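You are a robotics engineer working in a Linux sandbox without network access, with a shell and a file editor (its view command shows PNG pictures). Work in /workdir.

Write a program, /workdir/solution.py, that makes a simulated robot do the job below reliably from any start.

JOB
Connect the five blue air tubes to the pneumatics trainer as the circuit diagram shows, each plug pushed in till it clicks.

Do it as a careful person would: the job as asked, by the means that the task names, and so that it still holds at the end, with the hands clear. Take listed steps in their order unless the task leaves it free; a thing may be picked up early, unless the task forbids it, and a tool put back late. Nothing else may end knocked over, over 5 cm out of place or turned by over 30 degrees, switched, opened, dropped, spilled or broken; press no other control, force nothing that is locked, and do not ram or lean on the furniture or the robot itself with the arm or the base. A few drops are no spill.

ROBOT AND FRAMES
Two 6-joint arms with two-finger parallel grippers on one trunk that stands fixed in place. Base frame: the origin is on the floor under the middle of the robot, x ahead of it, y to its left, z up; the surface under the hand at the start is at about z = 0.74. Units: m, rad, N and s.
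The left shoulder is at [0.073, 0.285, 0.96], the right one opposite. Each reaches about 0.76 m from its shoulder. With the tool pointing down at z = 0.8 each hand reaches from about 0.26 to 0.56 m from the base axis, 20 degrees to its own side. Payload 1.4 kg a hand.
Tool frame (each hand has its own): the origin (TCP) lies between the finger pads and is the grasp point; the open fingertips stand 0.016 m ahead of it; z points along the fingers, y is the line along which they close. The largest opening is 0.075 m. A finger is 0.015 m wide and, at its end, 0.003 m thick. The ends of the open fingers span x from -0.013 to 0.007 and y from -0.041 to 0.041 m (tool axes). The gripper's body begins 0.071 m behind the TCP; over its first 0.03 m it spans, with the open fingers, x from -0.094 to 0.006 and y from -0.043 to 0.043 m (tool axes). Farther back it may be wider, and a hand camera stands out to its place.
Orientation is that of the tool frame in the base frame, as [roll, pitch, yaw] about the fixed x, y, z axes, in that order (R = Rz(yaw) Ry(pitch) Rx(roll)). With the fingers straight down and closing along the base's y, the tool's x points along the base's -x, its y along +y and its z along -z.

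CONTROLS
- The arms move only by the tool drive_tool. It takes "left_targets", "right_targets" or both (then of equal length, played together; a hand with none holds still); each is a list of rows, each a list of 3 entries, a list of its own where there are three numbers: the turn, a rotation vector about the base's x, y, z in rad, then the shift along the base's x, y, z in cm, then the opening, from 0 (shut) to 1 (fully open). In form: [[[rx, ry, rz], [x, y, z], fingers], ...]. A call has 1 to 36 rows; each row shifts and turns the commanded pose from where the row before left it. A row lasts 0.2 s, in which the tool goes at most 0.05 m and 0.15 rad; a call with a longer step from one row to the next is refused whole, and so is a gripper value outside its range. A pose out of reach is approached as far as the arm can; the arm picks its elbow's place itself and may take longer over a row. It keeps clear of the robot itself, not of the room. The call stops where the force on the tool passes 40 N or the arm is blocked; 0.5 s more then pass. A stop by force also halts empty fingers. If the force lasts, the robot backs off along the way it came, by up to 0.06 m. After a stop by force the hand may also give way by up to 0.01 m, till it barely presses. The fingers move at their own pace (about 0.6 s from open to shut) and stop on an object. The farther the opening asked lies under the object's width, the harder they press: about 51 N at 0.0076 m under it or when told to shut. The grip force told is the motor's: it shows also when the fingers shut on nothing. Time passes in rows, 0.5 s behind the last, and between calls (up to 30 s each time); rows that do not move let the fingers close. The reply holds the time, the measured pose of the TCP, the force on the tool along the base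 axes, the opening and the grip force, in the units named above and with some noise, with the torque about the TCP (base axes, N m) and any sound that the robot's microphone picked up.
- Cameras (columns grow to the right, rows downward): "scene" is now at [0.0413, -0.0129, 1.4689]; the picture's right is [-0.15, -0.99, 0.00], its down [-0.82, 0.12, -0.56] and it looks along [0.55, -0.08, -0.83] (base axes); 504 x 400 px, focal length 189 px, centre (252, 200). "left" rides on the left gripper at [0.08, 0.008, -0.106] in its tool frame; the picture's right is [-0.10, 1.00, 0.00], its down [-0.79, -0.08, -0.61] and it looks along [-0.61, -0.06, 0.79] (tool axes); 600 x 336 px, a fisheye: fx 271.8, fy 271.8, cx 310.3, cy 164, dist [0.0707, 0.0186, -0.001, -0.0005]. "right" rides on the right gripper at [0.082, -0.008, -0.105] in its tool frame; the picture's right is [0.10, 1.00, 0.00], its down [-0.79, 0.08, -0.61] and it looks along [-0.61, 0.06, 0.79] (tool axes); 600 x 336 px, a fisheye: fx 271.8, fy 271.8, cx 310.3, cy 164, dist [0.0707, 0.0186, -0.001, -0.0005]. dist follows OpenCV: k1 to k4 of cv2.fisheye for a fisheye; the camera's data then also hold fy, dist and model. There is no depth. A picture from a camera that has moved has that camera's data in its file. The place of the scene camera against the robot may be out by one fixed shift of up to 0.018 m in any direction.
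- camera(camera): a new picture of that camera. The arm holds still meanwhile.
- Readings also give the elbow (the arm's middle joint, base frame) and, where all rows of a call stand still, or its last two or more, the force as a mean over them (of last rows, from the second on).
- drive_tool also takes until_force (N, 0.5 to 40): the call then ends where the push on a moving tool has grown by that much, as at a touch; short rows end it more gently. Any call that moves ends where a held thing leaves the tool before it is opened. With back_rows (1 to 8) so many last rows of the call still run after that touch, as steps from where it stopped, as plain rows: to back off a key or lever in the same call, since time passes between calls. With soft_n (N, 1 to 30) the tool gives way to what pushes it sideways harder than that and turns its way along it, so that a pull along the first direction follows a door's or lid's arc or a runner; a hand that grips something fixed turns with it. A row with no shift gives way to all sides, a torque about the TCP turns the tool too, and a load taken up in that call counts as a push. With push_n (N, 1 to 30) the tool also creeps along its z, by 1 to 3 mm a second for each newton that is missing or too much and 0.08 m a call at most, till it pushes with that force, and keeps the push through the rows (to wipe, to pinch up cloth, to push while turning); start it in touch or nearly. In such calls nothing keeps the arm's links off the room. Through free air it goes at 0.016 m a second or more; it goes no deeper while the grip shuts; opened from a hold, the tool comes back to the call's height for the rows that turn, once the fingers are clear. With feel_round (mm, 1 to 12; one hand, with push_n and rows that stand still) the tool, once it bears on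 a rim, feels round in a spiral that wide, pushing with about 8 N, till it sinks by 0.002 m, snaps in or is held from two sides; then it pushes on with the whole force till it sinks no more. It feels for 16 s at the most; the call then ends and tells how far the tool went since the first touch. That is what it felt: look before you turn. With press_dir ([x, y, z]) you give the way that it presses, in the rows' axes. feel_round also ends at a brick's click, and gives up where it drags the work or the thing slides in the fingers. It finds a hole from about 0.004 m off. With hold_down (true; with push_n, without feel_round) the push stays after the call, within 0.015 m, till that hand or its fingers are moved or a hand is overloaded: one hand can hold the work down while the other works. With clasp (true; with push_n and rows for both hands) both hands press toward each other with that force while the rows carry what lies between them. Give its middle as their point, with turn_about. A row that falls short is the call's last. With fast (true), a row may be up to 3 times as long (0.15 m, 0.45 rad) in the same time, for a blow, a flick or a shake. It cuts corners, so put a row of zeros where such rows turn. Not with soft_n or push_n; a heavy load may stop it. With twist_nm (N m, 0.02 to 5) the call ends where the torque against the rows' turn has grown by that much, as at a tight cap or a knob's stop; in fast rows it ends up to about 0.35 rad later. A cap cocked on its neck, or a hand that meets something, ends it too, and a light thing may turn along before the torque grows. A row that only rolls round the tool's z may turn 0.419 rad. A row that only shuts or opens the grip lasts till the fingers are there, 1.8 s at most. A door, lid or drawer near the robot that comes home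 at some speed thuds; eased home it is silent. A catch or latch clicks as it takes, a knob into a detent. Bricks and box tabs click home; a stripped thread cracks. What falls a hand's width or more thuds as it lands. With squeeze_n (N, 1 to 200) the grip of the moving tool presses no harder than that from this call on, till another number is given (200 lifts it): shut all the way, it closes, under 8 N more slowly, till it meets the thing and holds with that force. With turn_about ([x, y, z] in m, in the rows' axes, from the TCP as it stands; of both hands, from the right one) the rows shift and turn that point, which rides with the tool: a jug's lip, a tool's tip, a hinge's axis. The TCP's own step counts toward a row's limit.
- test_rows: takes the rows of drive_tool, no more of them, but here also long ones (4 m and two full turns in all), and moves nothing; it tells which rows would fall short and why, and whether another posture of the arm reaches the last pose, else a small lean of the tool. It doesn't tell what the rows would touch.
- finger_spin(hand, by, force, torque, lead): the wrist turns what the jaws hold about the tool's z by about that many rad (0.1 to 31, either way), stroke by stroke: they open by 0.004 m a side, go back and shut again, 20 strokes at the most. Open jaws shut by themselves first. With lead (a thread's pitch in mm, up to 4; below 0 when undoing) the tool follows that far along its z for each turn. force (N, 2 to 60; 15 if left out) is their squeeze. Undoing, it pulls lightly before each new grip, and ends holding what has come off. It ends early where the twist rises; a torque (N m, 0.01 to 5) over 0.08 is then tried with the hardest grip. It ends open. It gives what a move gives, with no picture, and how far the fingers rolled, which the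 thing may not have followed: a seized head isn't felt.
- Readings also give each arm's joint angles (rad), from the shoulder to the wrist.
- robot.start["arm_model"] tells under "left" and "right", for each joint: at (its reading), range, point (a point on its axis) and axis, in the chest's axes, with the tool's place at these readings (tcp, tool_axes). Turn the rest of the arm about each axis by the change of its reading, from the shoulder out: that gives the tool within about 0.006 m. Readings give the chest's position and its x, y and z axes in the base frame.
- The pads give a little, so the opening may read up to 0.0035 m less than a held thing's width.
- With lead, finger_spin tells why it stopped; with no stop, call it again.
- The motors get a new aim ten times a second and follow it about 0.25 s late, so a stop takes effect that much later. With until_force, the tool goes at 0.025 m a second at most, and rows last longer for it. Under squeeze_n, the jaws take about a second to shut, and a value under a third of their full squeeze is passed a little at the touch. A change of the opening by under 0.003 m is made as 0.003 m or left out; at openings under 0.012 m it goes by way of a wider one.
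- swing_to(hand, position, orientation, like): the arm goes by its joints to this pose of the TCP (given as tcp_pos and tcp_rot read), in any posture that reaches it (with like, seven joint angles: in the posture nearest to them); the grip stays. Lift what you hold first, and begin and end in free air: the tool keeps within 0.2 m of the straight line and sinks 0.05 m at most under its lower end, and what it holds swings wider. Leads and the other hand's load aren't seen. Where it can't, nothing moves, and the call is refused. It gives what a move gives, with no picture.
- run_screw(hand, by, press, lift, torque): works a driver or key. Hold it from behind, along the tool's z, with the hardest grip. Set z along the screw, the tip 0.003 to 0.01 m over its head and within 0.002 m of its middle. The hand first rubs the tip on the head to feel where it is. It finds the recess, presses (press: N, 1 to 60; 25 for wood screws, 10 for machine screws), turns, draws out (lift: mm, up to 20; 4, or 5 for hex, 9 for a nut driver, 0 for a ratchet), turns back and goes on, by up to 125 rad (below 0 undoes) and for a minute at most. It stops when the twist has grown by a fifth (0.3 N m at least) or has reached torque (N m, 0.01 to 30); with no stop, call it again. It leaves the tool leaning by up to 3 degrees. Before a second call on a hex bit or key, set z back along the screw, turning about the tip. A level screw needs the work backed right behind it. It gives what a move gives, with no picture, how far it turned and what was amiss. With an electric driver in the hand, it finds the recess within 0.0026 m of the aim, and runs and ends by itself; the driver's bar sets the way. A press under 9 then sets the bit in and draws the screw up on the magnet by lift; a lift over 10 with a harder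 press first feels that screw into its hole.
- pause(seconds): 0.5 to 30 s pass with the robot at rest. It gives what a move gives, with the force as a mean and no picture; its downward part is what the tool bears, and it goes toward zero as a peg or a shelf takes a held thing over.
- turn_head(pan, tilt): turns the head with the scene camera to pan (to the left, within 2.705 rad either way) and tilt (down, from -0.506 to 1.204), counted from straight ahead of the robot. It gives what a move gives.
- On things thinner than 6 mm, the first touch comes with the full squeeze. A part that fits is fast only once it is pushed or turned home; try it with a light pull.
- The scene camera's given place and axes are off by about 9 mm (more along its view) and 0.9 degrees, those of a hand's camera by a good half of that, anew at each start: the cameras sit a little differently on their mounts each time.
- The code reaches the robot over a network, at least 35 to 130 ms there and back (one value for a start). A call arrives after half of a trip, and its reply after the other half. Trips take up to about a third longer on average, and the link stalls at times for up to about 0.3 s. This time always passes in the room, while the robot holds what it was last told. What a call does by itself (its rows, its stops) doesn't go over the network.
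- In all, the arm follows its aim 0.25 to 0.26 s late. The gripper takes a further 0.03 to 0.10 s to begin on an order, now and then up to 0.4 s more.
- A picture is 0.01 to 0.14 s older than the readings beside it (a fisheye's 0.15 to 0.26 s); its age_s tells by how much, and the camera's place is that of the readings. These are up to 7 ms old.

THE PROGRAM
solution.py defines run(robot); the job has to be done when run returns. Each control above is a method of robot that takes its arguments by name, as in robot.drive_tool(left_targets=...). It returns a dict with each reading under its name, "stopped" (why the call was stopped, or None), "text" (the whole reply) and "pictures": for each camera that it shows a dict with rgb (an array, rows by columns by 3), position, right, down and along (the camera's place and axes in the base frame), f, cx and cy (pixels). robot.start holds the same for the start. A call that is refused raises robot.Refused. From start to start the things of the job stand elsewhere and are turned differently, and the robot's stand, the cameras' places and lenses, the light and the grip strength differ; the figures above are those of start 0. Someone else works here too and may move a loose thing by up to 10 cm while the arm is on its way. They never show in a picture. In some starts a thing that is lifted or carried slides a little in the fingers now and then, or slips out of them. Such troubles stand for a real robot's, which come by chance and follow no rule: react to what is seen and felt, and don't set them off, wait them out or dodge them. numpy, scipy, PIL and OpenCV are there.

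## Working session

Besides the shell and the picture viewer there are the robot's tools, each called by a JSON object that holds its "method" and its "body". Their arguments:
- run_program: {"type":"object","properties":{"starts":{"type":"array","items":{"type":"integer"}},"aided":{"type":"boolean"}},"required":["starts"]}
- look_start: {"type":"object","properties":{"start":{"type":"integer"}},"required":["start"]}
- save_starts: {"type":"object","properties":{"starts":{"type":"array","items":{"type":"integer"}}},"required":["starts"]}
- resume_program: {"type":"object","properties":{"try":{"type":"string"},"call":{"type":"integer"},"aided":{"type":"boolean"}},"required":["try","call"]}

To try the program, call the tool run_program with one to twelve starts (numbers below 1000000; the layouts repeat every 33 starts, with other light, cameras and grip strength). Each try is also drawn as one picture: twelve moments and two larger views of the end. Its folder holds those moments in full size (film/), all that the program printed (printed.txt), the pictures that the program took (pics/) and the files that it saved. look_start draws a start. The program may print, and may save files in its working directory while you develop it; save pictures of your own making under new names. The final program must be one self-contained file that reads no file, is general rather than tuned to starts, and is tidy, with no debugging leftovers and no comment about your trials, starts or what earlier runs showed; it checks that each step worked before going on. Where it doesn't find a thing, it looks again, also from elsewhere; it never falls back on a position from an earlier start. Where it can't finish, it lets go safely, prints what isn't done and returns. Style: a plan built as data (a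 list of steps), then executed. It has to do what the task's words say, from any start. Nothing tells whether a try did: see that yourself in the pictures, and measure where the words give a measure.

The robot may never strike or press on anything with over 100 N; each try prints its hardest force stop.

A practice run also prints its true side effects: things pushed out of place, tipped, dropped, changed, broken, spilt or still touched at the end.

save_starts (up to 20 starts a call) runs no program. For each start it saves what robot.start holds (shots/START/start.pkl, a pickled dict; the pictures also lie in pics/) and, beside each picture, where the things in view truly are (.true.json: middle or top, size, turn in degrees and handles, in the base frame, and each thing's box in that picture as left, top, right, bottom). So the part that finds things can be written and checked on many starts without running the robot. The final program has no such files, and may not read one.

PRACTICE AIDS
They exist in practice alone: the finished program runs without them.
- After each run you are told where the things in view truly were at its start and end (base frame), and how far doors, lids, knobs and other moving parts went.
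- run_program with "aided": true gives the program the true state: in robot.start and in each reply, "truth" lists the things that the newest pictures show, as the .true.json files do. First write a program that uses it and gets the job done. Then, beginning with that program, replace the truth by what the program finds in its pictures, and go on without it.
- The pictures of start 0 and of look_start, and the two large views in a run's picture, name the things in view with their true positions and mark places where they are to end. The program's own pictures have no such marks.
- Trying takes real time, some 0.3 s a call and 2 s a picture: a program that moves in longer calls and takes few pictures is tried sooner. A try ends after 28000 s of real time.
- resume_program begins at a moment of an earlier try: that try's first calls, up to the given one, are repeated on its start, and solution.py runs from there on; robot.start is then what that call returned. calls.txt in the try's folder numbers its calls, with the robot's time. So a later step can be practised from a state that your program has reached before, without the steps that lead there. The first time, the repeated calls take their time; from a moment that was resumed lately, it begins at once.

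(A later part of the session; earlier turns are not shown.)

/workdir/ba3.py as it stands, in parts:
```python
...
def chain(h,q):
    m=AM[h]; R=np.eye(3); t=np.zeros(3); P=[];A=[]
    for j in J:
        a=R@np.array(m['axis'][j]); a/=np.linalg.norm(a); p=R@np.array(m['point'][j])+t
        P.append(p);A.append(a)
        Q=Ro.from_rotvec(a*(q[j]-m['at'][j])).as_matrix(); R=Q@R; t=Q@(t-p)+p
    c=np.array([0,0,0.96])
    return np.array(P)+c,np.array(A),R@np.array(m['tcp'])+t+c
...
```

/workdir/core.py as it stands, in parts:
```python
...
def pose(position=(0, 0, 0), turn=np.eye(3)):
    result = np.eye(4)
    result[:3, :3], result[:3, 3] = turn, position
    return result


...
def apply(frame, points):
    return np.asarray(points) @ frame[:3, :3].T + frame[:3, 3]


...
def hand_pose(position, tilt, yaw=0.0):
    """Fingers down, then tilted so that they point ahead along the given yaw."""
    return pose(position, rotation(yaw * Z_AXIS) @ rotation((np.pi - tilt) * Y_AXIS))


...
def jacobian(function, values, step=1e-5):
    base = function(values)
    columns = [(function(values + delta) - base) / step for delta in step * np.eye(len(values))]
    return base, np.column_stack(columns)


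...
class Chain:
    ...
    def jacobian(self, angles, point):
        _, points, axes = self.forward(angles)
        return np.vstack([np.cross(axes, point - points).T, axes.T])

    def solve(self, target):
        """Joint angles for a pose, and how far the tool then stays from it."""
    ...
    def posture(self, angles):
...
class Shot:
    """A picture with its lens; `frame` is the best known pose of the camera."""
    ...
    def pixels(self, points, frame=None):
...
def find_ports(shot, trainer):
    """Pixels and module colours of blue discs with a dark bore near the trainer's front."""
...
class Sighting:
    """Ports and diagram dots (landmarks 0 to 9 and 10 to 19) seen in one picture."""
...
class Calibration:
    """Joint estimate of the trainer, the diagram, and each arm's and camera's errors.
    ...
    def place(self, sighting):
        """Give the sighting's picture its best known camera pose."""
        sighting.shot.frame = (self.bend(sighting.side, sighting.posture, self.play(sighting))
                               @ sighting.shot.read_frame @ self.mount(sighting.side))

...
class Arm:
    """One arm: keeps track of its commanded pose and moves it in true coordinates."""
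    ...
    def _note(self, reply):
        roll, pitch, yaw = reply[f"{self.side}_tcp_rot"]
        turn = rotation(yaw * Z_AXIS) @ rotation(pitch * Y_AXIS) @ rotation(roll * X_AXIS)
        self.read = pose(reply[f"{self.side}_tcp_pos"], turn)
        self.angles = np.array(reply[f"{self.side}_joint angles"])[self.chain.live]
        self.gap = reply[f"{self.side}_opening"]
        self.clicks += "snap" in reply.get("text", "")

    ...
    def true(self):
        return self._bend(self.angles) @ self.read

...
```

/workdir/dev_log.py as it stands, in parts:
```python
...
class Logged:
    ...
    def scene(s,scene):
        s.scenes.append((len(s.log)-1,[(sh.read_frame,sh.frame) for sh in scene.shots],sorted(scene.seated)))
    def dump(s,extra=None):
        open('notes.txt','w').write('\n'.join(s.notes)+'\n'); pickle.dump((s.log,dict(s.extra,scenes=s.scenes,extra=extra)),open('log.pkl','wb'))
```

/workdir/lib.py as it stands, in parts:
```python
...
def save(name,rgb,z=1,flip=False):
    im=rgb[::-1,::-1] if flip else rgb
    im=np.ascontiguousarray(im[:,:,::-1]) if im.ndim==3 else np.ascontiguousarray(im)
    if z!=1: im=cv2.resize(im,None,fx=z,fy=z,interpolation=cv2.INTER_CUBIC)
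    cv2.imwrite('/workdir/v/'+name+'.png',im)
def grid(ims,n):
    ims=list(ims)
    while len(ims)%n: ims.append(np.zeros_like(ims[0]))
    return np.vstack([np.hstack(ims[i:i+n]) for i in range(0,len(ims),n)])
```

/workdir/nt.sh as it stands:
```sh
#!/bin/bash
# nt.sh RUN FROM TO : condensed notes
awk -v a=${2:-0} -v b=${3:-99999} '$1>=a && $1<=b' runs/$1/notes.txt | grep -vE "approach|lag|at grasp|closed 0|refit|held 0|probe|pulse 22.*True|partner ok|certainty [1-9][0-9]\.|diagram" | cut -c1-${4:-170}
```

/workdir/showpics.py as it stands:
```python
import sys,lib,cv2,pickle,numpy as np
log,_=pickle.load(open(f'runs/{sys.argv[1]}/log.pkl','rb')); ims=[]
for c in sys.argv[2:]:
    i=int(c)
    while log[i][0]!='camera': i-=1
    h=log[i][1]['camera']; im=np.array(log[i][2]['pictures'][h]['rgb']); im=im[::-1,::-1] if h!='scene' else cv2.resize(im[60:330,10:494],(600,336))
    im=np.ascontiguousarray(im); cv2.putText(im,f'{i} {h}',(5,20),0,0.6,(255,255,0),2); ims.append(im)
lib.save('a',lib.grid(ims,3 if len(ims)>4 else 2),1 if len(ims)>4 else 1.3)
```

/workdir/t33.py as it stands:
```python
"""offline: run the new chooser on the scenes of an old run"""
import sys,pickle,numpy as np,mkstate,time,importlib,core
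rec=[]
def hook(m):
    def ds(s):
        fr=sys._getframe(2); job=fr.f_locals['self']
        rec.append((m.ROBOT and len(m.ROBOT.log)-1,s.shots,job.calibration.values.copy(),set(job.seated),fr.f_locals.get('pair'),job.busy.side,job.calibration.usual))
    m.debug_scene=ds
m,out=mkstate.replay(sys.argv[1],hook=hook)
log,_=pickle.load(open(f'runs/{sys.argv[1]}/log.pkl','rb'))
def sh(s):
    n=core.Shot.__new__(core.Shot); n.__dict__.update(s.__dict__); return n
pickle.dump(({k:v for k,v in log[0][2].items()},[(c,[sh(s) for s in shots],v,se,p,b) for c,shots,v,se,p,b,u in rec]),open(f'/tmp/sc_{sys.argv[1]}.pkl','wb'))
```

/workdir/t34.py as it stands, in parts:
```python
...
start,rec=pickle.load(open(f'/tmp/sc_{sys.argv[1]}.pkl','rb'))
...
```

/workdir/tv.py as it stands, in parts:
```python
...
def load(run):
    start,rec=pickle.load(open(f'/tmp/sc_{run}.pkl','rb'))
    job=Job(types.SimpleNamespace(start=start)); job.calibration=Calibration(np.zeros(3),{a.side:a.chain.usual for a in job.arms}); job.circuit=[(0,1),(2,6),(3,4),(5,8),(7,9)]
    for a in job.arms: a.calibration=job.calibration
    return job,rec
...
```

View /workdir/v/a.png

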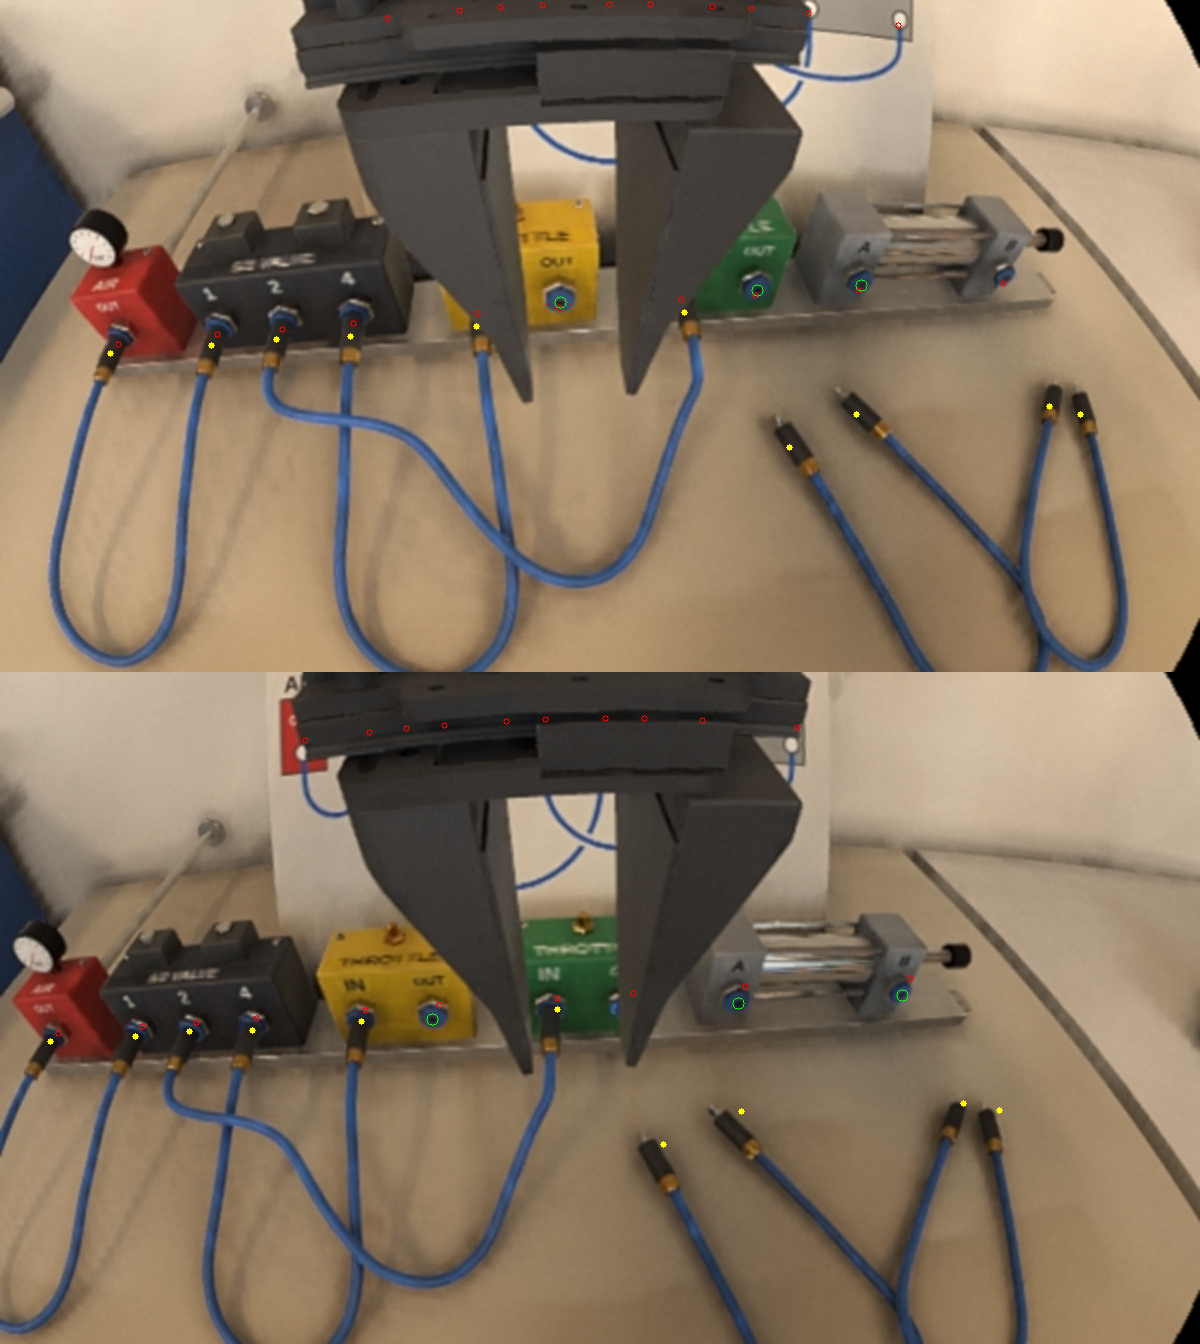

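```bash
cd /workdir; export OMP_NUM_THREADS=1 OPENBLAS_NUM_THREADS=1; cat > t38.py <<'E'
import pickle,sys,numpy as np,core as m
np.set_printoptions(linewidth=200,precision=1,suppress=True)
m.debug=lambda *a:None
rows=[]
for run in sys.argv[1:]:
    log,ex=pickle.load(open(f'runs/{run}/log.pkl','rb'))
    R=type('R',(),{'start':log[0][2]})
    arms={s:m.Arm(R,s) for s in('left','right')}
    c=m.Calibration(ex['extra'][:3],{s:a.chain.usual for s,a in arms.items()}); c.values=ex['extra']
    prev={s:a.angles for s,a in arms.items()}; last={}
    for i,(n,kw,r) in enumerate(log[1:],1):
        if n=='drive_tool':
            for s,a in arms.items():
                if s+'_targets' in kw: prev[s]=a.angles; last[s]=(kw[s+'_targets'],r['clock']-clock)
                a._note(r)
        if 'clock' in r: clock=r['clock']
        if n=='camera' and kw['camera']!='scene':
            s=kw['camera']; a=arms[s]; shot=m.Shot(r['pictures'][s]); sg=m.Sighting(s,shot,a.chain.posture(a.angles)); c.place(sg)
            found,col=m.find_ports(shot,c.trainer)
            if len(found)<2: continue
            px=shot.pixels(m.apply(c.trainer,m.PORTS)); d=found[:,None]-px; k=np.linalg.norm(d,axis=-1).argmin(1); d=d[np.arange(len(k)),k]
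            ok=np.linalg.norm(d,axis=1)<13
            if ok.sum()<2: continue
            med=np.median(d[ok],0)
            if (np.linalg.norm(d[ok]-med,axis=1)<2).sum()<2: continue
            # last moving row in joint space
            rws,dur=last[s]; mv=[x for x in rws if np.abs(x[1]).max()+np.abs(x[0]).max()>1e-6]
            step=np.r_[np.array(mv[-1][1])/100,mv[-1][0]] if mv else np.zeros(6)
            dq=np.linalg.solve(a.chain.jacobian(a.angles,a.read[:3,3]),step)
            rows.append(dict(run=run,i=i,s=s,res=med,q=a.angles,dq=dq,tot=a.angles-prev[s],rest=len(rws)-len(mv),age=r['pictures'][s]['age_s'],tq=sg.posture.torques,hold=a.gap<0.013,extra=dur-0.2*len(rws)-0.5,z=a.read[2,3]))
pickle.dump(rows,open('/tmp/res.pkl','wb'))
for r in rows:
    if np.abs(r['res']).max()>2.3: print(r['run'][9:],r['i'],r['s'][0],r['res'],r['q'].round(2).tolist(),'dq',(r['dq']*1e3).round().astype(int),r['rest'],r['age'],'%.2f'%r['extra'],r['hold'])
print(len(rows))
E
python3 t38.py 023_start25 023_start31 023_start15 023_start19 023_start3
```

```text
Traceback (most recent call last):
  File "/workdir/t38.py", line 14, in <module>
    if s+'_targets' in kw: prev[s]=a.angles; last[s]=(kw[s+'_targets'],r['clock']-clock)
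                                                                                  ^^^^^
NameError: name 'clock' is not defined
```

```bash
cd /workdir; export OMP_NUM_THREADS=1 OPENBLAS_NUM_THREADS=1; sed -i 's/; last={}/; last={}; clock=0/' t38.py; python3 t38.py 023_start25 023_start31 023_start15 023_start19 023_start3
```

```text
25 256 l [ 1.2 -3.1] [0.49, 0.86, 0.88, 1.47, 1.58, 0.52] dq [ -32  104 -183   57   11  -32] 1 0.239 0.30 False
25 273 l [-2.6 -0.6] [0.71, 0.8, 1.35, 0.83, 1.81, 0.71] dq [0 0 0 0 0 0] 1 0.251 0.10 True
25 290 l [-1.4  2.4] [0.52, 0.92, 0.81, 1.49, 1.59, 0.55] dq [-37 -27  24 103 -55 -36] 1 0.241 0.10 False
25 292 l [-2.2  3.1] [0.58, 0.51, 1.48, 1.32, 1.54, 0.61] dq [ 22 -82 122 -20 -16  20] 1 0.234 0.30 False
25 296 l [ 3.7 -8.5] [0.66, 0.97, 0.66, 1.5, 1.63, 0.69] dq [ -37  117 -211   65   17  -39] 1 0.229 0.40 False
15 251 l [-1.8  9.2] [0.67, 1.01, 0.59, 1.45, 1.58, 0.6] dq [ -37  148 -277  109   15  -37] 1 0.228 0.20 False
19 84 l [ 2.6 -0.2] [0.27, 0.4, 2.14, 0.18, 1.81, 0.52] dq [   0   81   34 -115    0    0] 1 0.22 4.20 False
423
```

```bash
cd /workdir; python3 - <<'E'
import pickle,numpy as np
np.set_printoptions(linewidth=200,precision=2,suppress=True)
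R=pickle.load(open('/tmp/res.pkl','rb'))
v=np.array([np.abs(r['dq'][1:4]).max() for r in R]); res=np.array([r['res'] for r in R]); rest=np.array([r['rest'] for r in R]); el=np.array([r['q'][2] for r in R])
for lo,hi in((0,.001),(.001,.03),(.03,.06),(.06,.1),(.1,.15),(.15,1)):
    k=(v>=lo)&(v<hi); print(lo,hi,k.sum(),np.sqrt((res[k]**2).mean(0)),np.abs(res[k]).max(0) if k.any() else '')
for lo,hi in((0,.7),(.7,.9),(.9,1.1),(1.1,1.4),(1.4,1.8),(1.8,3)):
    k=(el>=lo)&(el<hi); print('elbow',lo,hi,k.sum(),np.sqrt((res[k]**2).mean(0)),np.abs(res[k]).max(0) if k.any() else '')
for r in R:
    if r['q'][2]<0.9: print(r['run'][9:],r['i'],r['s'][0],r['res'],r['q'][1:4],r['dq'][1:4],r['tq'][1:5])
E
```

```text
0 0.001 48 [1.07 0.44] [2.6  0.95]
0.001 0.03 13 [0.82 0.61] [1.25 1.36]
0.03 0.06 51 [1.11 0.44] [1.94 1.08]
0.06 0.1 117 [0.85 0.63] [2.09 1.73]
0.1 0.15 125 [0.89 0.68] [2.57 3.1 ]
0.15 1 69 [0.97 1.66] [3.72 9.18]
elbow 0 0.7 7 [1.8  4.77] [3.72 9.18]
elbow 0.7 0.9 22 [0.95 1.04] [1.59 3.13]
elbow 0.9 1.1 45 [0.66 0.65] [1.61 1.4 ]
elbow 1.1 1.4 80 [0.93 0.58] [2.6 1.7]
elbow 1.4 1.8 133 [0.95 0.6 ] [2.16 3.1 ]
elbow 1.8 3 136 [0.96 0.55] [2.57 1.99]
25 232 l [ 0.96 -0.43] [0.87 0.87 1.47] [ 0.11 -0.19  0.06] [11.28  5.04 -0.02  0.04]
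25 256 l [ 1.15 -3.13] [0.86 0.88 1.47] [ 0.1  -0.18  0.06] [11.23  5.04 -0.02  0.04]
25 290 l [-1.43  2.43] [0.92 0.81 1.49] [-0.03  0.02  0.1 ] [11.49  5.01 -0.05  0.04]
25 296 l [ 3.72 -8.5 ] [0.97 0.66 1.5 ] [ 0.12 -0.21  0.06] [11.83  5.1   0.11  0.02]
25 366 r [0.61 0.53] [1.16 0.74 0.86] [ 0.07 -0.11  0.04] [13.3   5.81  0.76 -0.11]
25 413 r [0.78 0.95] [1.17 0.74 0.86] [ 0.07 -0.11  0.04] [13.3   5.8   0.75 -0.11]
25 456 r [0.37 0.34] [1.14 0.79 0.84] [ 0.06 -0.1   0.03] [13.19  5.79  0.75 -0.1 ]
31 126 l [ 0.28 -0.1 ] [0.89 0.82 1.38] [ 0.04 -0.07  0.  ] [11.56  5.25  0.21  0.04]
31 165 l [ 1.47 -0.34] [0.88 0.83 1.4 ] [ 0.1  -0.18  0.06] [11.48  5.19  0.14  0.05]
31 245 r [0.03 0.14] [0.97 0.66 1.43] [ 0.04 -0.08  0.01] [11.97  5.24  0.26  0.04]
15 126 l [1.03 0.39] [0.84 0.89 1.33] [ 0.09 -0.16  0.05] [11.37  5.29  0.24  0.04]
15 165 l [0.2  1.22] [0.83 0.9  1.3 ] [ 0.04 -0.06 -0.  ] [11.39  5.35  0.3   0.03]
15 170 r [0.43 0.1 ] [0.9  0.86 1.32] [ 0.13 -0.25  0.11] [11.69  5.3   0.23  0.02]
15 192 l [-0.48  1.15] [0.84 0.87 1.32] [ 0.04 -0.06 -0.  ] [11.42  5.34  0.29  0.03]
15 216 l [0.65 0.52] [0.84 0.87 1.32] [ 0.04 -0.06 -0.  ] [11.42  5.34  0.29  0.03]
15 251 l [-1.85  9.18] [1.01 0.59 1.45] [ 0.15 -0.28  0.11] [12.12  5.22  0.26  0.04]
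15 265 l [-0.43 -1.04] [0.96 0.65 1.49] [ 0.25 -0.46  0.21] [11.85  5.16  0.19  0.11]
15 268 l [ 1.48 -0.86] [1.04 0.55 1.46] [ 0.01 -0.    0.08] [12.27  5.22  0.26  0.03]
15 312 l [1.06 0.42] [0.87 0.86 1.34] [ 0.1  -0.17  0.05] [11.5   5.27  0.22  0.04]
15 332 l [1.59 0.38] [1.1  0.87 0.76] [ 0.06 -0.09  0.03] [13.06  5.8   0.79 -0.13]
15 353 r [-0.84  0.25] [0.98 0.64 1.48] [ 0.14 -0.25  0.09] [11.93  5.16  0.18  0.02]
15 397 r [-0.95 -0.02] [0.95 0.71 1.44] [ 0.12 -0.22  0.08] [11.8   5.19  0.18  0.02]
19 153 r [-0.22  0.42] [0.87 0.85 1.44] [ 0.08 -0.15  0.04] [11.34  5.12  0.07  0.07]
19 191 r [-0.5  -0.01] [0.93 0.74 1.49] [ 0.1  -0.18  0.06] [11.62  5.08  0.06  0.08]
19 232 l [-1.56 -0.91] [1.01 0.66 1.44] [ 0.22 -0.43  0.2 ] [12.13  5.21  0.19  0.07]
3 189 r [-1.2   1.16] [0.93 0.72 1.42] [ 0.11 -0.2   0.07] [11.78  5.23  0.22  0.07]
3 215 r [-1.31  0.73] [0.93 0.74 1.41] [ 0.11 -0.2   0.07] [11.75  5.24  0.22  0.07]
3 241 r [-1.06  0.54] [0.92 0.75 1.4 ] [ 0.11 -0.19  0.06] [11.74  5.25  0.22  0.07]
3 267 r [-1.06  0.84] [0.92 0.76 1.4 ] [ 0.11 -0.19  0.06] [11.71  5.24  0.22  0.07]
```

```bash
cd /workdir; ./nt.sh 023_start19 0 9999 150 | grep -E "GRASP|TROUBLE|no grasp|PARTNER|pulse" | head -50; ls runs/023_start19; python3 - <<'E'
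import pickle
log,ex=pickle.load(open('/workdir/runs/023_start19/log.pkl','rb'))
print([(s[0],len(s[2])) for s in ex['scenes']])
E
```

```text
45 GRASP (0, 1) left 1 [-0.124 -0.128  0.006] 0.7753 0.45 -0.01 0.03 0.1451 None
82 GRASP (0, 1) left 0 [-0.043  0.026  0.006] 0.2984 0.45 -0.01 0.03 0.0 None
117 GRASP (3, 4) left 3 [-0.078 -0.218  0.006] -0.3804 0.45 -0.01 0.03 0.1442 None
153 GRASP (3, 4) right 4 [-0.163 -0.336  0.006] -1.1691 0.45 -0.014 0.03 1.4579 None
191 GRASP (2, 6) right 6 [-0.027 -0.348  0.006] 0.0986 0.45 -0.01 0.03 1.53 None
214 pulse 22 [3.1 0.1 0. ] False
215 pulse 26 [5.5 0.1 0.1] True
227 GRASP (2, 6) left None [-0.131 -0.269  0.005] -2.647 0.0 -0.0 0.019 1.6459 [-0.05   0.002  0.004 -0.    -0.     0.554]
256 GRASP (2, 6) right 2 [-0.137 -0.2    0.005] 1.0518 0.45 -0.01 0.03 0.0 None
292 GRASP (5, 8) right 5 [-0.139 -0.491  0.007] -0.9006 0.45 -0.01 0.03 1.3024 None
332 GRASP (5, 8) right 8 [-0.217 -0.482  0.008] -1.486 0.45 -0.01 0.03 0.0 None
362 pulse 22 [ 0.1 -0.9  0.2] False
396 pulse 22 [0.1 0.5 0.3] False
419 GRASP (7, 9) right 9 [-0.138 -0.399  0.01 ] 0.051 0.45 -0.006 0.024 3.7479 None
459 PARTNER NOT FOUND [ 0.153 -0.401  0.645]
459 no grasp
467 PARTNER NOT FOUND [ 0.153 -0.401  0.645]
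467 no grasp
475 PARTNER NOT FOUND [ 0.153 -0.401  0.645]
475 no grasp
483 PARTNER NOT FOUND [ 0.153 -0.401  0.645]
483 no grasp
491 PARTNER NOT FOUND [ 0.153 -0.401  0.645]
491 no grasp
499 PARTNER NOT FOUND [ 0.153 -0.401  0.645]
499 no grasp
507 PARTNER NOT FOUND [ 0.153 -0.401  0.645]
507 no grasp
515 PARTNER NOT FOUND [ 0.153 -0.401  0.645]
515 no grasp
523 PARTNER NOT FOUND [ 0.153 -0.401  0.645]
523 no grasp
531 PARTNER NOT FOUND [ 0.153 -0.401  0.645]
531 no grasp
539 PARTNER NOT FOUND [ 0.153 -0.401  0.645]
539 no grasp
547 PARTNER NOT FOUND [ 0.153 -0.401  0.645]
547 no grasp
calls.txt
film
film.png
log.pkl
notes.txt
pics
printed.txt
solution.py
[(45, 0), (82, 1), (117, 2), (153, 3), (191, 4), (227, 5), (256, 5), (292, 6), (332, 7), (419, 8), (459, 9), (467, 9), (475, 9), (483, 9), (491, 9), (499, 9), (507, 9), (515, 9), (523, 9), (531, 9), (539, 9), (547, 9)]
```

```bash
cd /workdir; python3 showpics.py 023_start19 41 151 189 254 290 330 415 417 455
```

```text
(no output)
```

View /workdir/v/a.png

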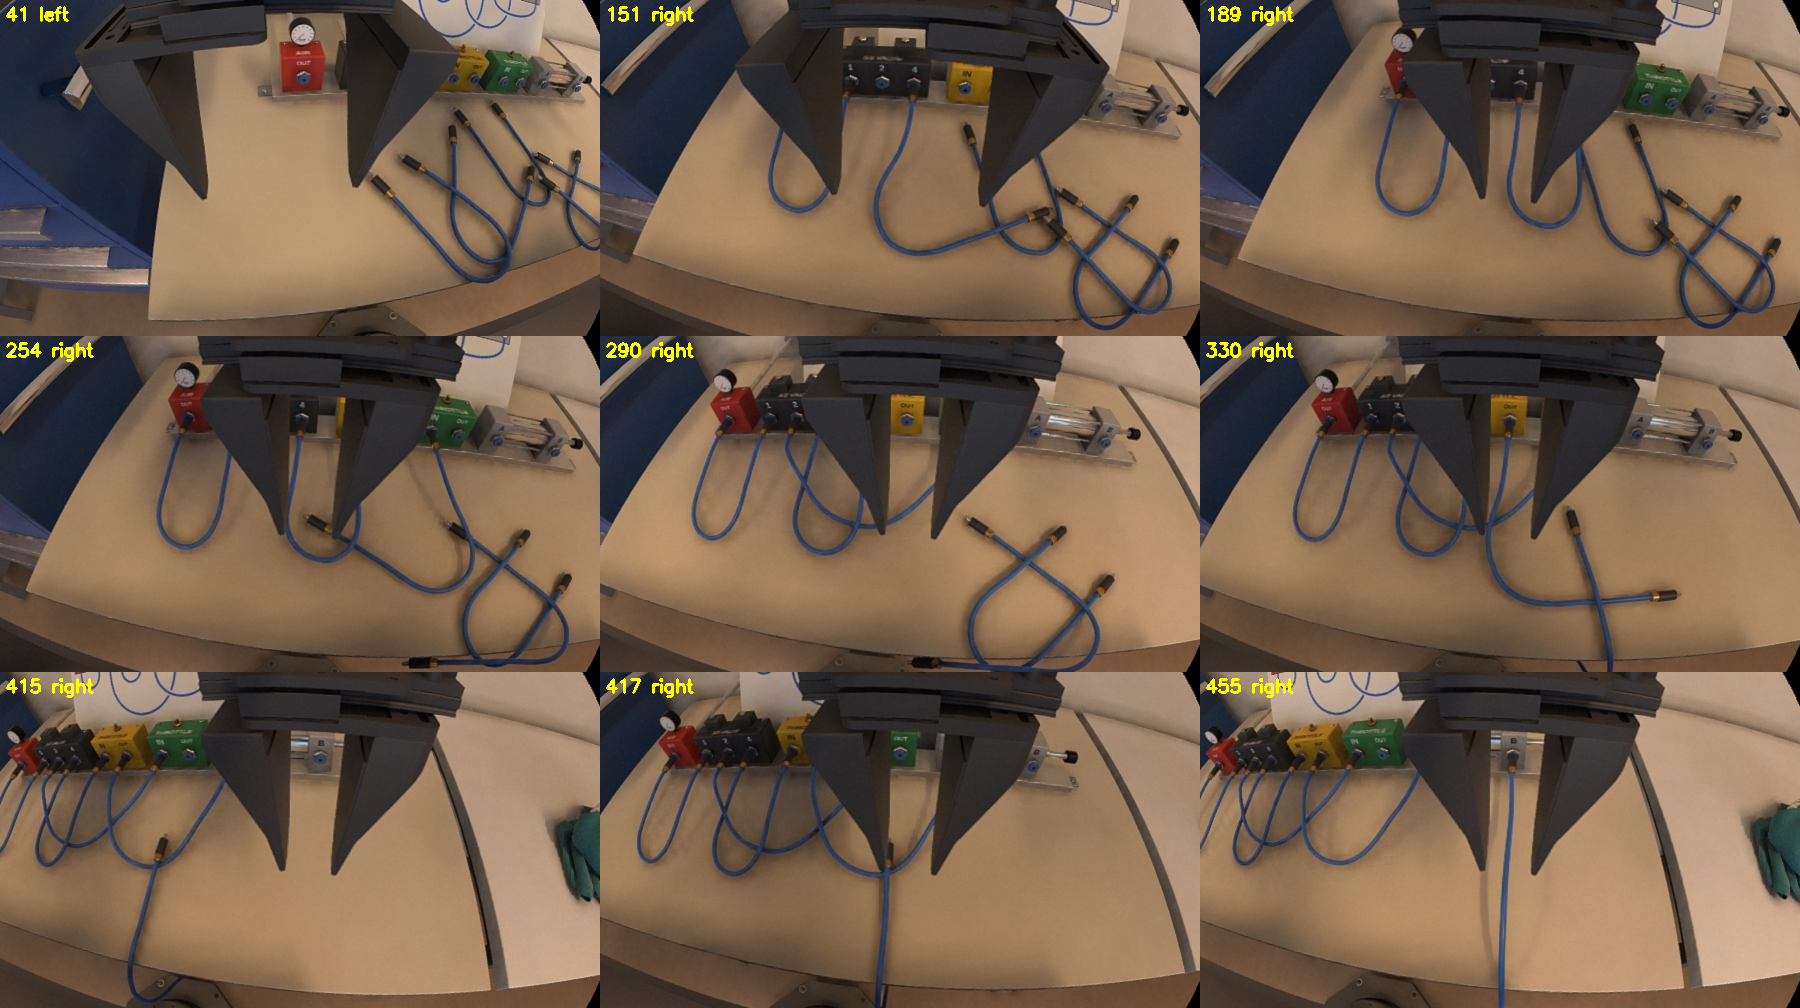

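```bash
cd /workdir; python3 - <<'E'
import json,glob,numpy as np
np.set_printoptions(precision=2,suppress=True,linewidth=200)
d=json.load(open(glob.glob('shots/19/pics/*scene.true.json')[0]))
print(type(d), (d if isinstance(d,list) else d.get('things'))[0]); 
for s in range(33):
    d=json.load(open(glob.glob(f'shots/{s}/pics/*scene.true.json')[0])); T=d if isinstance(d,list) else d['things']
    P=[t for t in T if t['name']=='tube plug']; D=[t for t in T if 'diagram' in t['name']]
    if not D or len(P)<10: print(s,len(P),[t['name'] for t in T if t['name']!='tube plug']); continue
    x0=D[0]['centre'][0]-0.16; out=[]
    for a,b in zip(P[::2],P[1::2]):
        a,b=np.array(a['centre']),np.array(b['centre']); v=(b-a)[:2]; n=np.array([v[1],-v[0]])/np.linalg.norm(v); n*=np.sign(n[0])
        out.append(((a+b)[0]/2-0.14*n[0]-0.045)-x0)
    print(s,'%.3f'%x0,np.array(out),'OVER' if min(out)<-0.29 else '')
E
```

```text
<class 'dict'> {'name': 'blue air tube', 'centre': [0.266, 0.042, 0.747], 'corners': [[0.23, -0.016, 0.75], [0.352, 0.064, 0.748], [0.322, 0.119, 0.746], [0.202, 0.034, 0.744]], 'top_z': 0.751, 'box': [194, 216, 238, 255]}
0 0.557 [-0.31 -0.29 -0.22 -0.23 -0.24] OVER
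1 0.493 [-0.29 -0.29 -0.28 -0.33 -0.23] OVER
2 10 ['blue air tube', 'blue air tube', 'blue air tube', 'blue air tube', 'blue air tube']
3 10 ['blue air tube', 'blue air tube', 'blue air tube', 'blue air tube', 'blue air tube', 'teal t-shirt']
4 0.491 [-0.22 -0.25 -0.24 -0.31 -0.24] OVER
5 10 ['blue air tube', 'blue air tube', 'blue air tube', 'blue air tube', 'blue air tube']
6 10 ['blue air tube', 'blue air tube', 'blue air tube', 'blue air tube', 'blue air tube']
7 10 ['blue air tube', 'blue air tube', 'blue air tube', 'blue air tube', 'blue air tube']
8 10 ['blue air tube', 'blue air tube', 'blue air tube', 'blue air tube', 'blue air tube']
9 10 ['blue air tube', 'blue air tube', 'blue air tube', 'blue air tube', 'blue air tube']
10 10 ['blue air tube', 'blue air tube', 'blue air tube', 'blue air tube', 'blue air tube']
11 10 ['blue air tube', 'blue air tube', 'blue air tube', 'blue air tube', 'blue air tube']
12 0.552 [-0.22 -0.23 -0.22 -0.3  -0.27] OVER
13 10 ['blue air tube', 'blue air tube', 'blue air tube', 'blue air tube', 'blue air tube']
14 10 ['blue air tube', 'blue air tube', 'blue air tube', 'blue air tube', 'blue air tube']
15 10 ['blue air tube', 'blue air tube', 'blue air tube', 'blue air tube', 'blue air tube', 'teal t-shirt']
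16 0.497 [-0.23 -0.25 -0.26 -0.24 -0.25] 
17 10 ['blue air tube', 'blue air tube', 'blue air tube', 'blue air tube', 'blue air tube']
18 10 ['blue air tube', 'blue air tube', 'blue air tube', 'blue air tube', 'blue air tube']
19 0.492 [-0.31 -0.28 -0.22 -0.28 -0.31] OVER
20 10 ['blue air tube', 'blue air tube', 'blue air tube', 'blue air tube', 'blue air tube']
21 10 ['blue air tube', 'blue air tube', 'blue air tube', 'blue air tube', 'blue air tube']
22 0.493 [-0.26 -0.29 -0.24 -0.25 -0.32] OVER
23 10 ['blue air tube', 'blue air tube', 'blue air tube', 'blue air tube', 'blue air tube']
24 0.542 [-0.32 -0.22 -0.29 -0.33 -0.29] OVER
25 10 ['blue air tube', 'blue air tube', 'blue air tube', 'blue air tube', 'blue air tube']
26 0.501 [-0.29 -0.34 -0.25 -0.32 -0.25] OVER
27 10 ['blue air tube', 'blue air tube', 'blue air tube', 'blue air tube', 'blue air tube']
28 0.545 [-0.26 -0.26 -0.22 -0.25 -0.21] 
29 0.510 [-0.31 -0.31 -0.26 -0.34 -0.3 ] OVER
30 0.545 [-0.22 -0.26 -0.21 -0.28 -0.32] OVER
31 10 ['blue air tube', 'blue air tube', 'blue air tube', 'blue air tube', 'blue air tube']
32 0.552 [-0.35 -0.34 -0.22 -0.25 -0.28] OVER
```

```bash
cd /workdir; python3 - <<'E'
import json,glob,numpy as np
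np.set_printoptions(precision=2,suppress=True,linewidth=200)
o=[]
for s in range(33):
    d=json.load(open(glob.glob(f'shots/{s}/pics/*scene.true.json')[0])); T=d if isinstance(d,list) else d['things']
    P=[t for t in T if t['name']=='tube plug']; out=[]
    for a,b in zip(P[::2],P[1::2]):
        a,b=np.array(a['centre']),np.array(b['centre']); v=(b-a)[:2]; n=np.array([v[1],-v[0]])/np.linalg.norm(v); n*=np.sign(n[0])
        out.append(((a+b)[0]/2-0.14*n[0]-0.045))
    o.append('%d:%.2f'%(s,min(out)))
print(' '.join(o))
import pickle,lib,cv2
ims=[]
for s in (1,4,22,26,29,32,19,24):
    im=np.array(pickle.load(open(f'shots/{s}/start.pkl','rb'))['pictures']['scene']['rgb'])[140:290,140:380].copy(); im=cv2.resize(im,None,fx=1.8,fy=1.8,interpolation=cv2.INTER_CUBIC); cv2.putText(im,str(s),(5,20),0,0.6,(255,255,0),2); ims.append(im)
lib.save('a',lib.grid(ims,4),1)
E
```

```text
0:0.25 1:0.17 2:0.19 3:0.18 4:0.18 5:0.18 6:0.20 7:0.21 8:0.18 9:0.24 10:0.22 11:0.26 12:0.26 13:0.22 14:0.21 15:0.27 16:0.24 17:0.22 18:0.18 19:0.18 20:0.22 21:0.24 22:0.18 23:0.23 24:0.21 25:0.20 26:0.17 27:0.22 28:0.28 29:0.17 30:0.22 31:0.24 32:0.20
```

View /workdir/v/a.png

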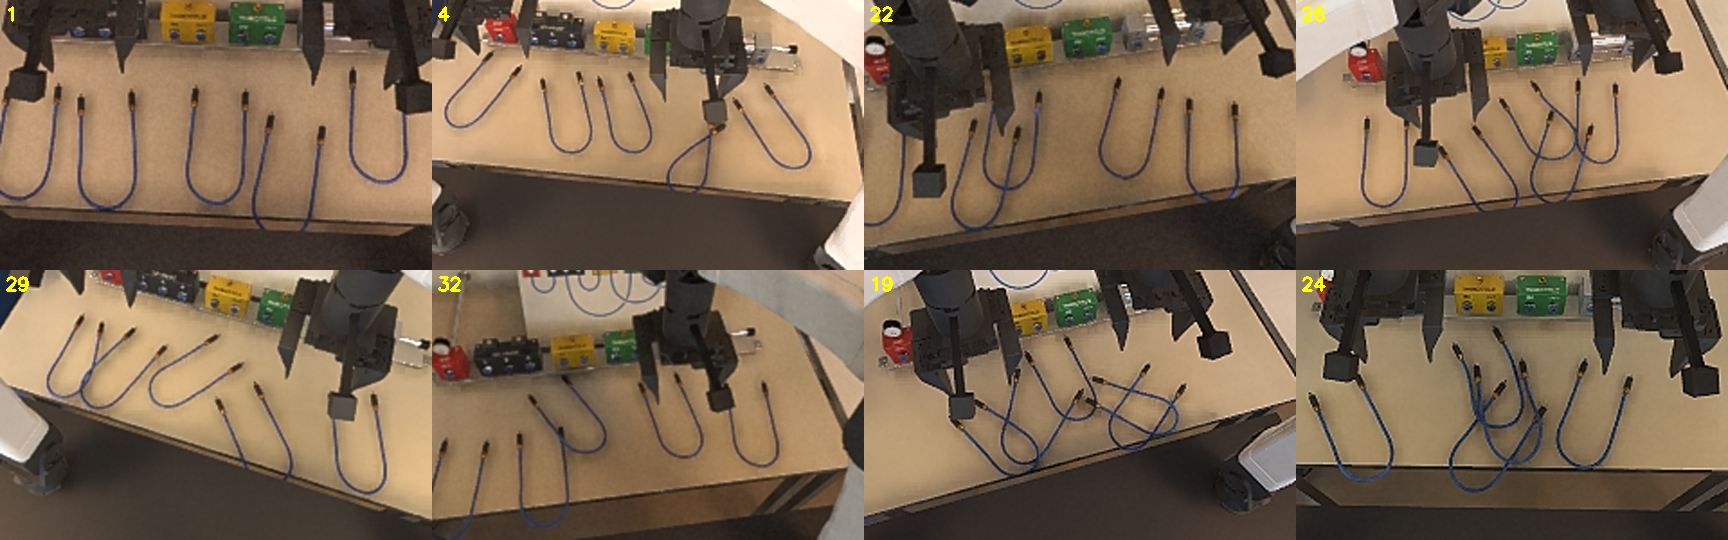

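```bash
cd /workdir; cp -r src src_023; python3 - <<'E'
import pickle,numpy as np,core as m
np.set_printoptions(precision=2,suppress=True,linewidth=200)
st=pickle.load(open('shots/0/start.pkl','rb')); R=type('R',(),{'start':st}); a=m.Arm(R,'left'); print(a.chain.limits.T)
for x in (0.49,0.56):
  for y in (0.45,0.3,0.1,0.04,0,-0.04,-0.08):
    o=[]
    for t in (0.3,0.45,0.6,0.75):
        q,e=a.chain.solve(m.pose([x,y,0.785])@m.hand_pose([-0.022,0,0.011],t)); o.append('%.2f/%.2f%s'%(q[2],q[3],'!' if e>5e-4 else ' '))
    print(x,y,*o)
E
cat dev_resume.py; cat tv.py | head -40; cat t34.py
```

```text
[[-2.58 -1.54  0.03 -1.54  0.03 -2.06]
 [ 3.02  2.06  3.05  1.54  3.11  2.06]]
0.49 0.45 1.64/0.53  1.83/0.29  2.01/0.04  2.17/-0.22 
0.49 0.3 1.80/0.44  1.99/0.20  2.17/-0.06  2.33/-0.34 
0.49 0.1 1.51/0.60  1.71/0.36  1.89/0.12  2.04/-0.13 
0.49 0.04 1.29/0.72  1.51/0.48  1.69/0.25  1.85/0.00 
0.49 0 1.10/0.82  1.34/0.58  1.53/0.34  1.70/0.11 
0.49 -0.04 0.81/0.97  1.12/0.70  1.34/0.46  1.52/0.22 
0.49 -0.08 0.20/1.27! 0.80/0.87  1.09/0.60  1.30/0.36 
0.56 0.45 1.18/0.73  1.45/0.45  1.66/0.18  1.85/-0.09 
0.56 0.3 1.37/0.63  1.61/0.36  1.82/0.08  2.00/-0.20 
0.56 0.1 1.02/0.82  1.31/0.53  1.54/0.26  1.73/-0.01 
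0.56 0.04 0.66/1.01  1.07/0.67  1.33/0.39  1.54/0.12 
0.56 0 0.11/1.28! 0.82/0.80  1.14/0.50  1.37/0.22 
0.56 -0.04 0.54/1.05! 0.24/1.10! 0.88/0.64  1.16/0.35 
0.56 -0.08 0.53/1.04! 0.55/0.93! 0.24/0.98! 0.87/0.51 
def load_job(robot):
    class U(pickle.Unpickler):
        def persistent_load(s,k): return robot if k=='robot' else None
        def find_class(s,mod,name): return globals()[name] if mod=='sol' else super().find_class(mod,name)
    return U(open('/workdir/state.pkl','rb')).load()
"""tv.py RUN call... : top views of survey scenes with traces"""
import sys,pickle,types,os,lib,viz,subprocess
from core import *
run=sys.argv[1]
if not os.path.exists(f'/tmp/sc_{run}.pkl'): subprocess.run(['python3','t33.py',run],stdout=subprocess.DEVNULL)
def load(run):
    start,rec=pickle.load(open(f'/tmp/sc_{run}.pkl','rb'))
    job=Job(types.SimpleNamespace(start=start)); job.calibration=Calibration(np.zeros(3),{a.side:a.chain.usual for a in job.arms}); job.circuit=[(0,1),(2,6),(3,4),(5,8),(7,9)]
    for a in job.arms: a.calibration=job.calibration
    return job,rec
job,rec=load(run); ims=[]
for c,shots,v,se,pair,b in rec:
    if str(c) not in sys.argv[2:] and len(sys.argv)>2: continue
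    job.calibration.values=v; job.seated=se; job.busy=job.arms[b=='right']
    scene=Scene(shots,job.calibration,se,[p for p in job.circuit if set(p)<=se])
    im=viz.topview(shots,scene.table,scene.plugs,[scene.curve(p) for p in scene.plugs]); cv2.putText(im,str(c),(5,370),0,0.6,(255,255,0),2); ims.append(im)
    ix={p:i for i,p in enumerate(scene.plugs)}
    print(c,'pairs',[(ix[a],ix[b]) for a,b in scene.partner.items() if ix[a]<ix[b]],{(ix[a],ix[b]):round(float(x),1) for (a,b),x in scene.costs.items() if ix[a]<ix[b]})
lib.save('a',lib.grid(ims,2),1)
import sys,pickle,time,types
from core import *
import core
start,rec=pickle.load(open(f'/tmp/sc_{sys.argv[1]}.pkl','rb'))
job=Job(types.SimpleNamespace(start=start)); job.calibration=Calibration(np.zeros(3),{a.side:a.chain.usual for a in job.arms}); job.circuit=[(0,1),(2,6),(3,4),(5,8),(7,9)]
for a in job.arms: a.calibration=job.calibration
for c,shots,v,se,pair,b in rec:
    if len(sys.argv)>2 and str(c) not in sys.argv[2:]: continue
    job.calibration.values=v; job.seated=se; job.busy=job.arms[b=='right']; t=time.time()
    scene=Scene(shots,job.calibration,se,[p for p in job.circuit if set(p)<=se]); t1=time.time()
    w=list((job.other_end_wishes if se&set(pair) else job.new_tube_wishes)(scene,pair))
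    g=job.choose(scene,w,[])
    if g: debug(c,'GRASP',pair,g.arm.side,g.port,apply(inverse(scene.table),g.plug.centre),g.plug.yaw,g.tilt,g.gap,None if g.goal is None else difference(g.hand,g.goal),'t',t1-t,time.time()-t1)
```

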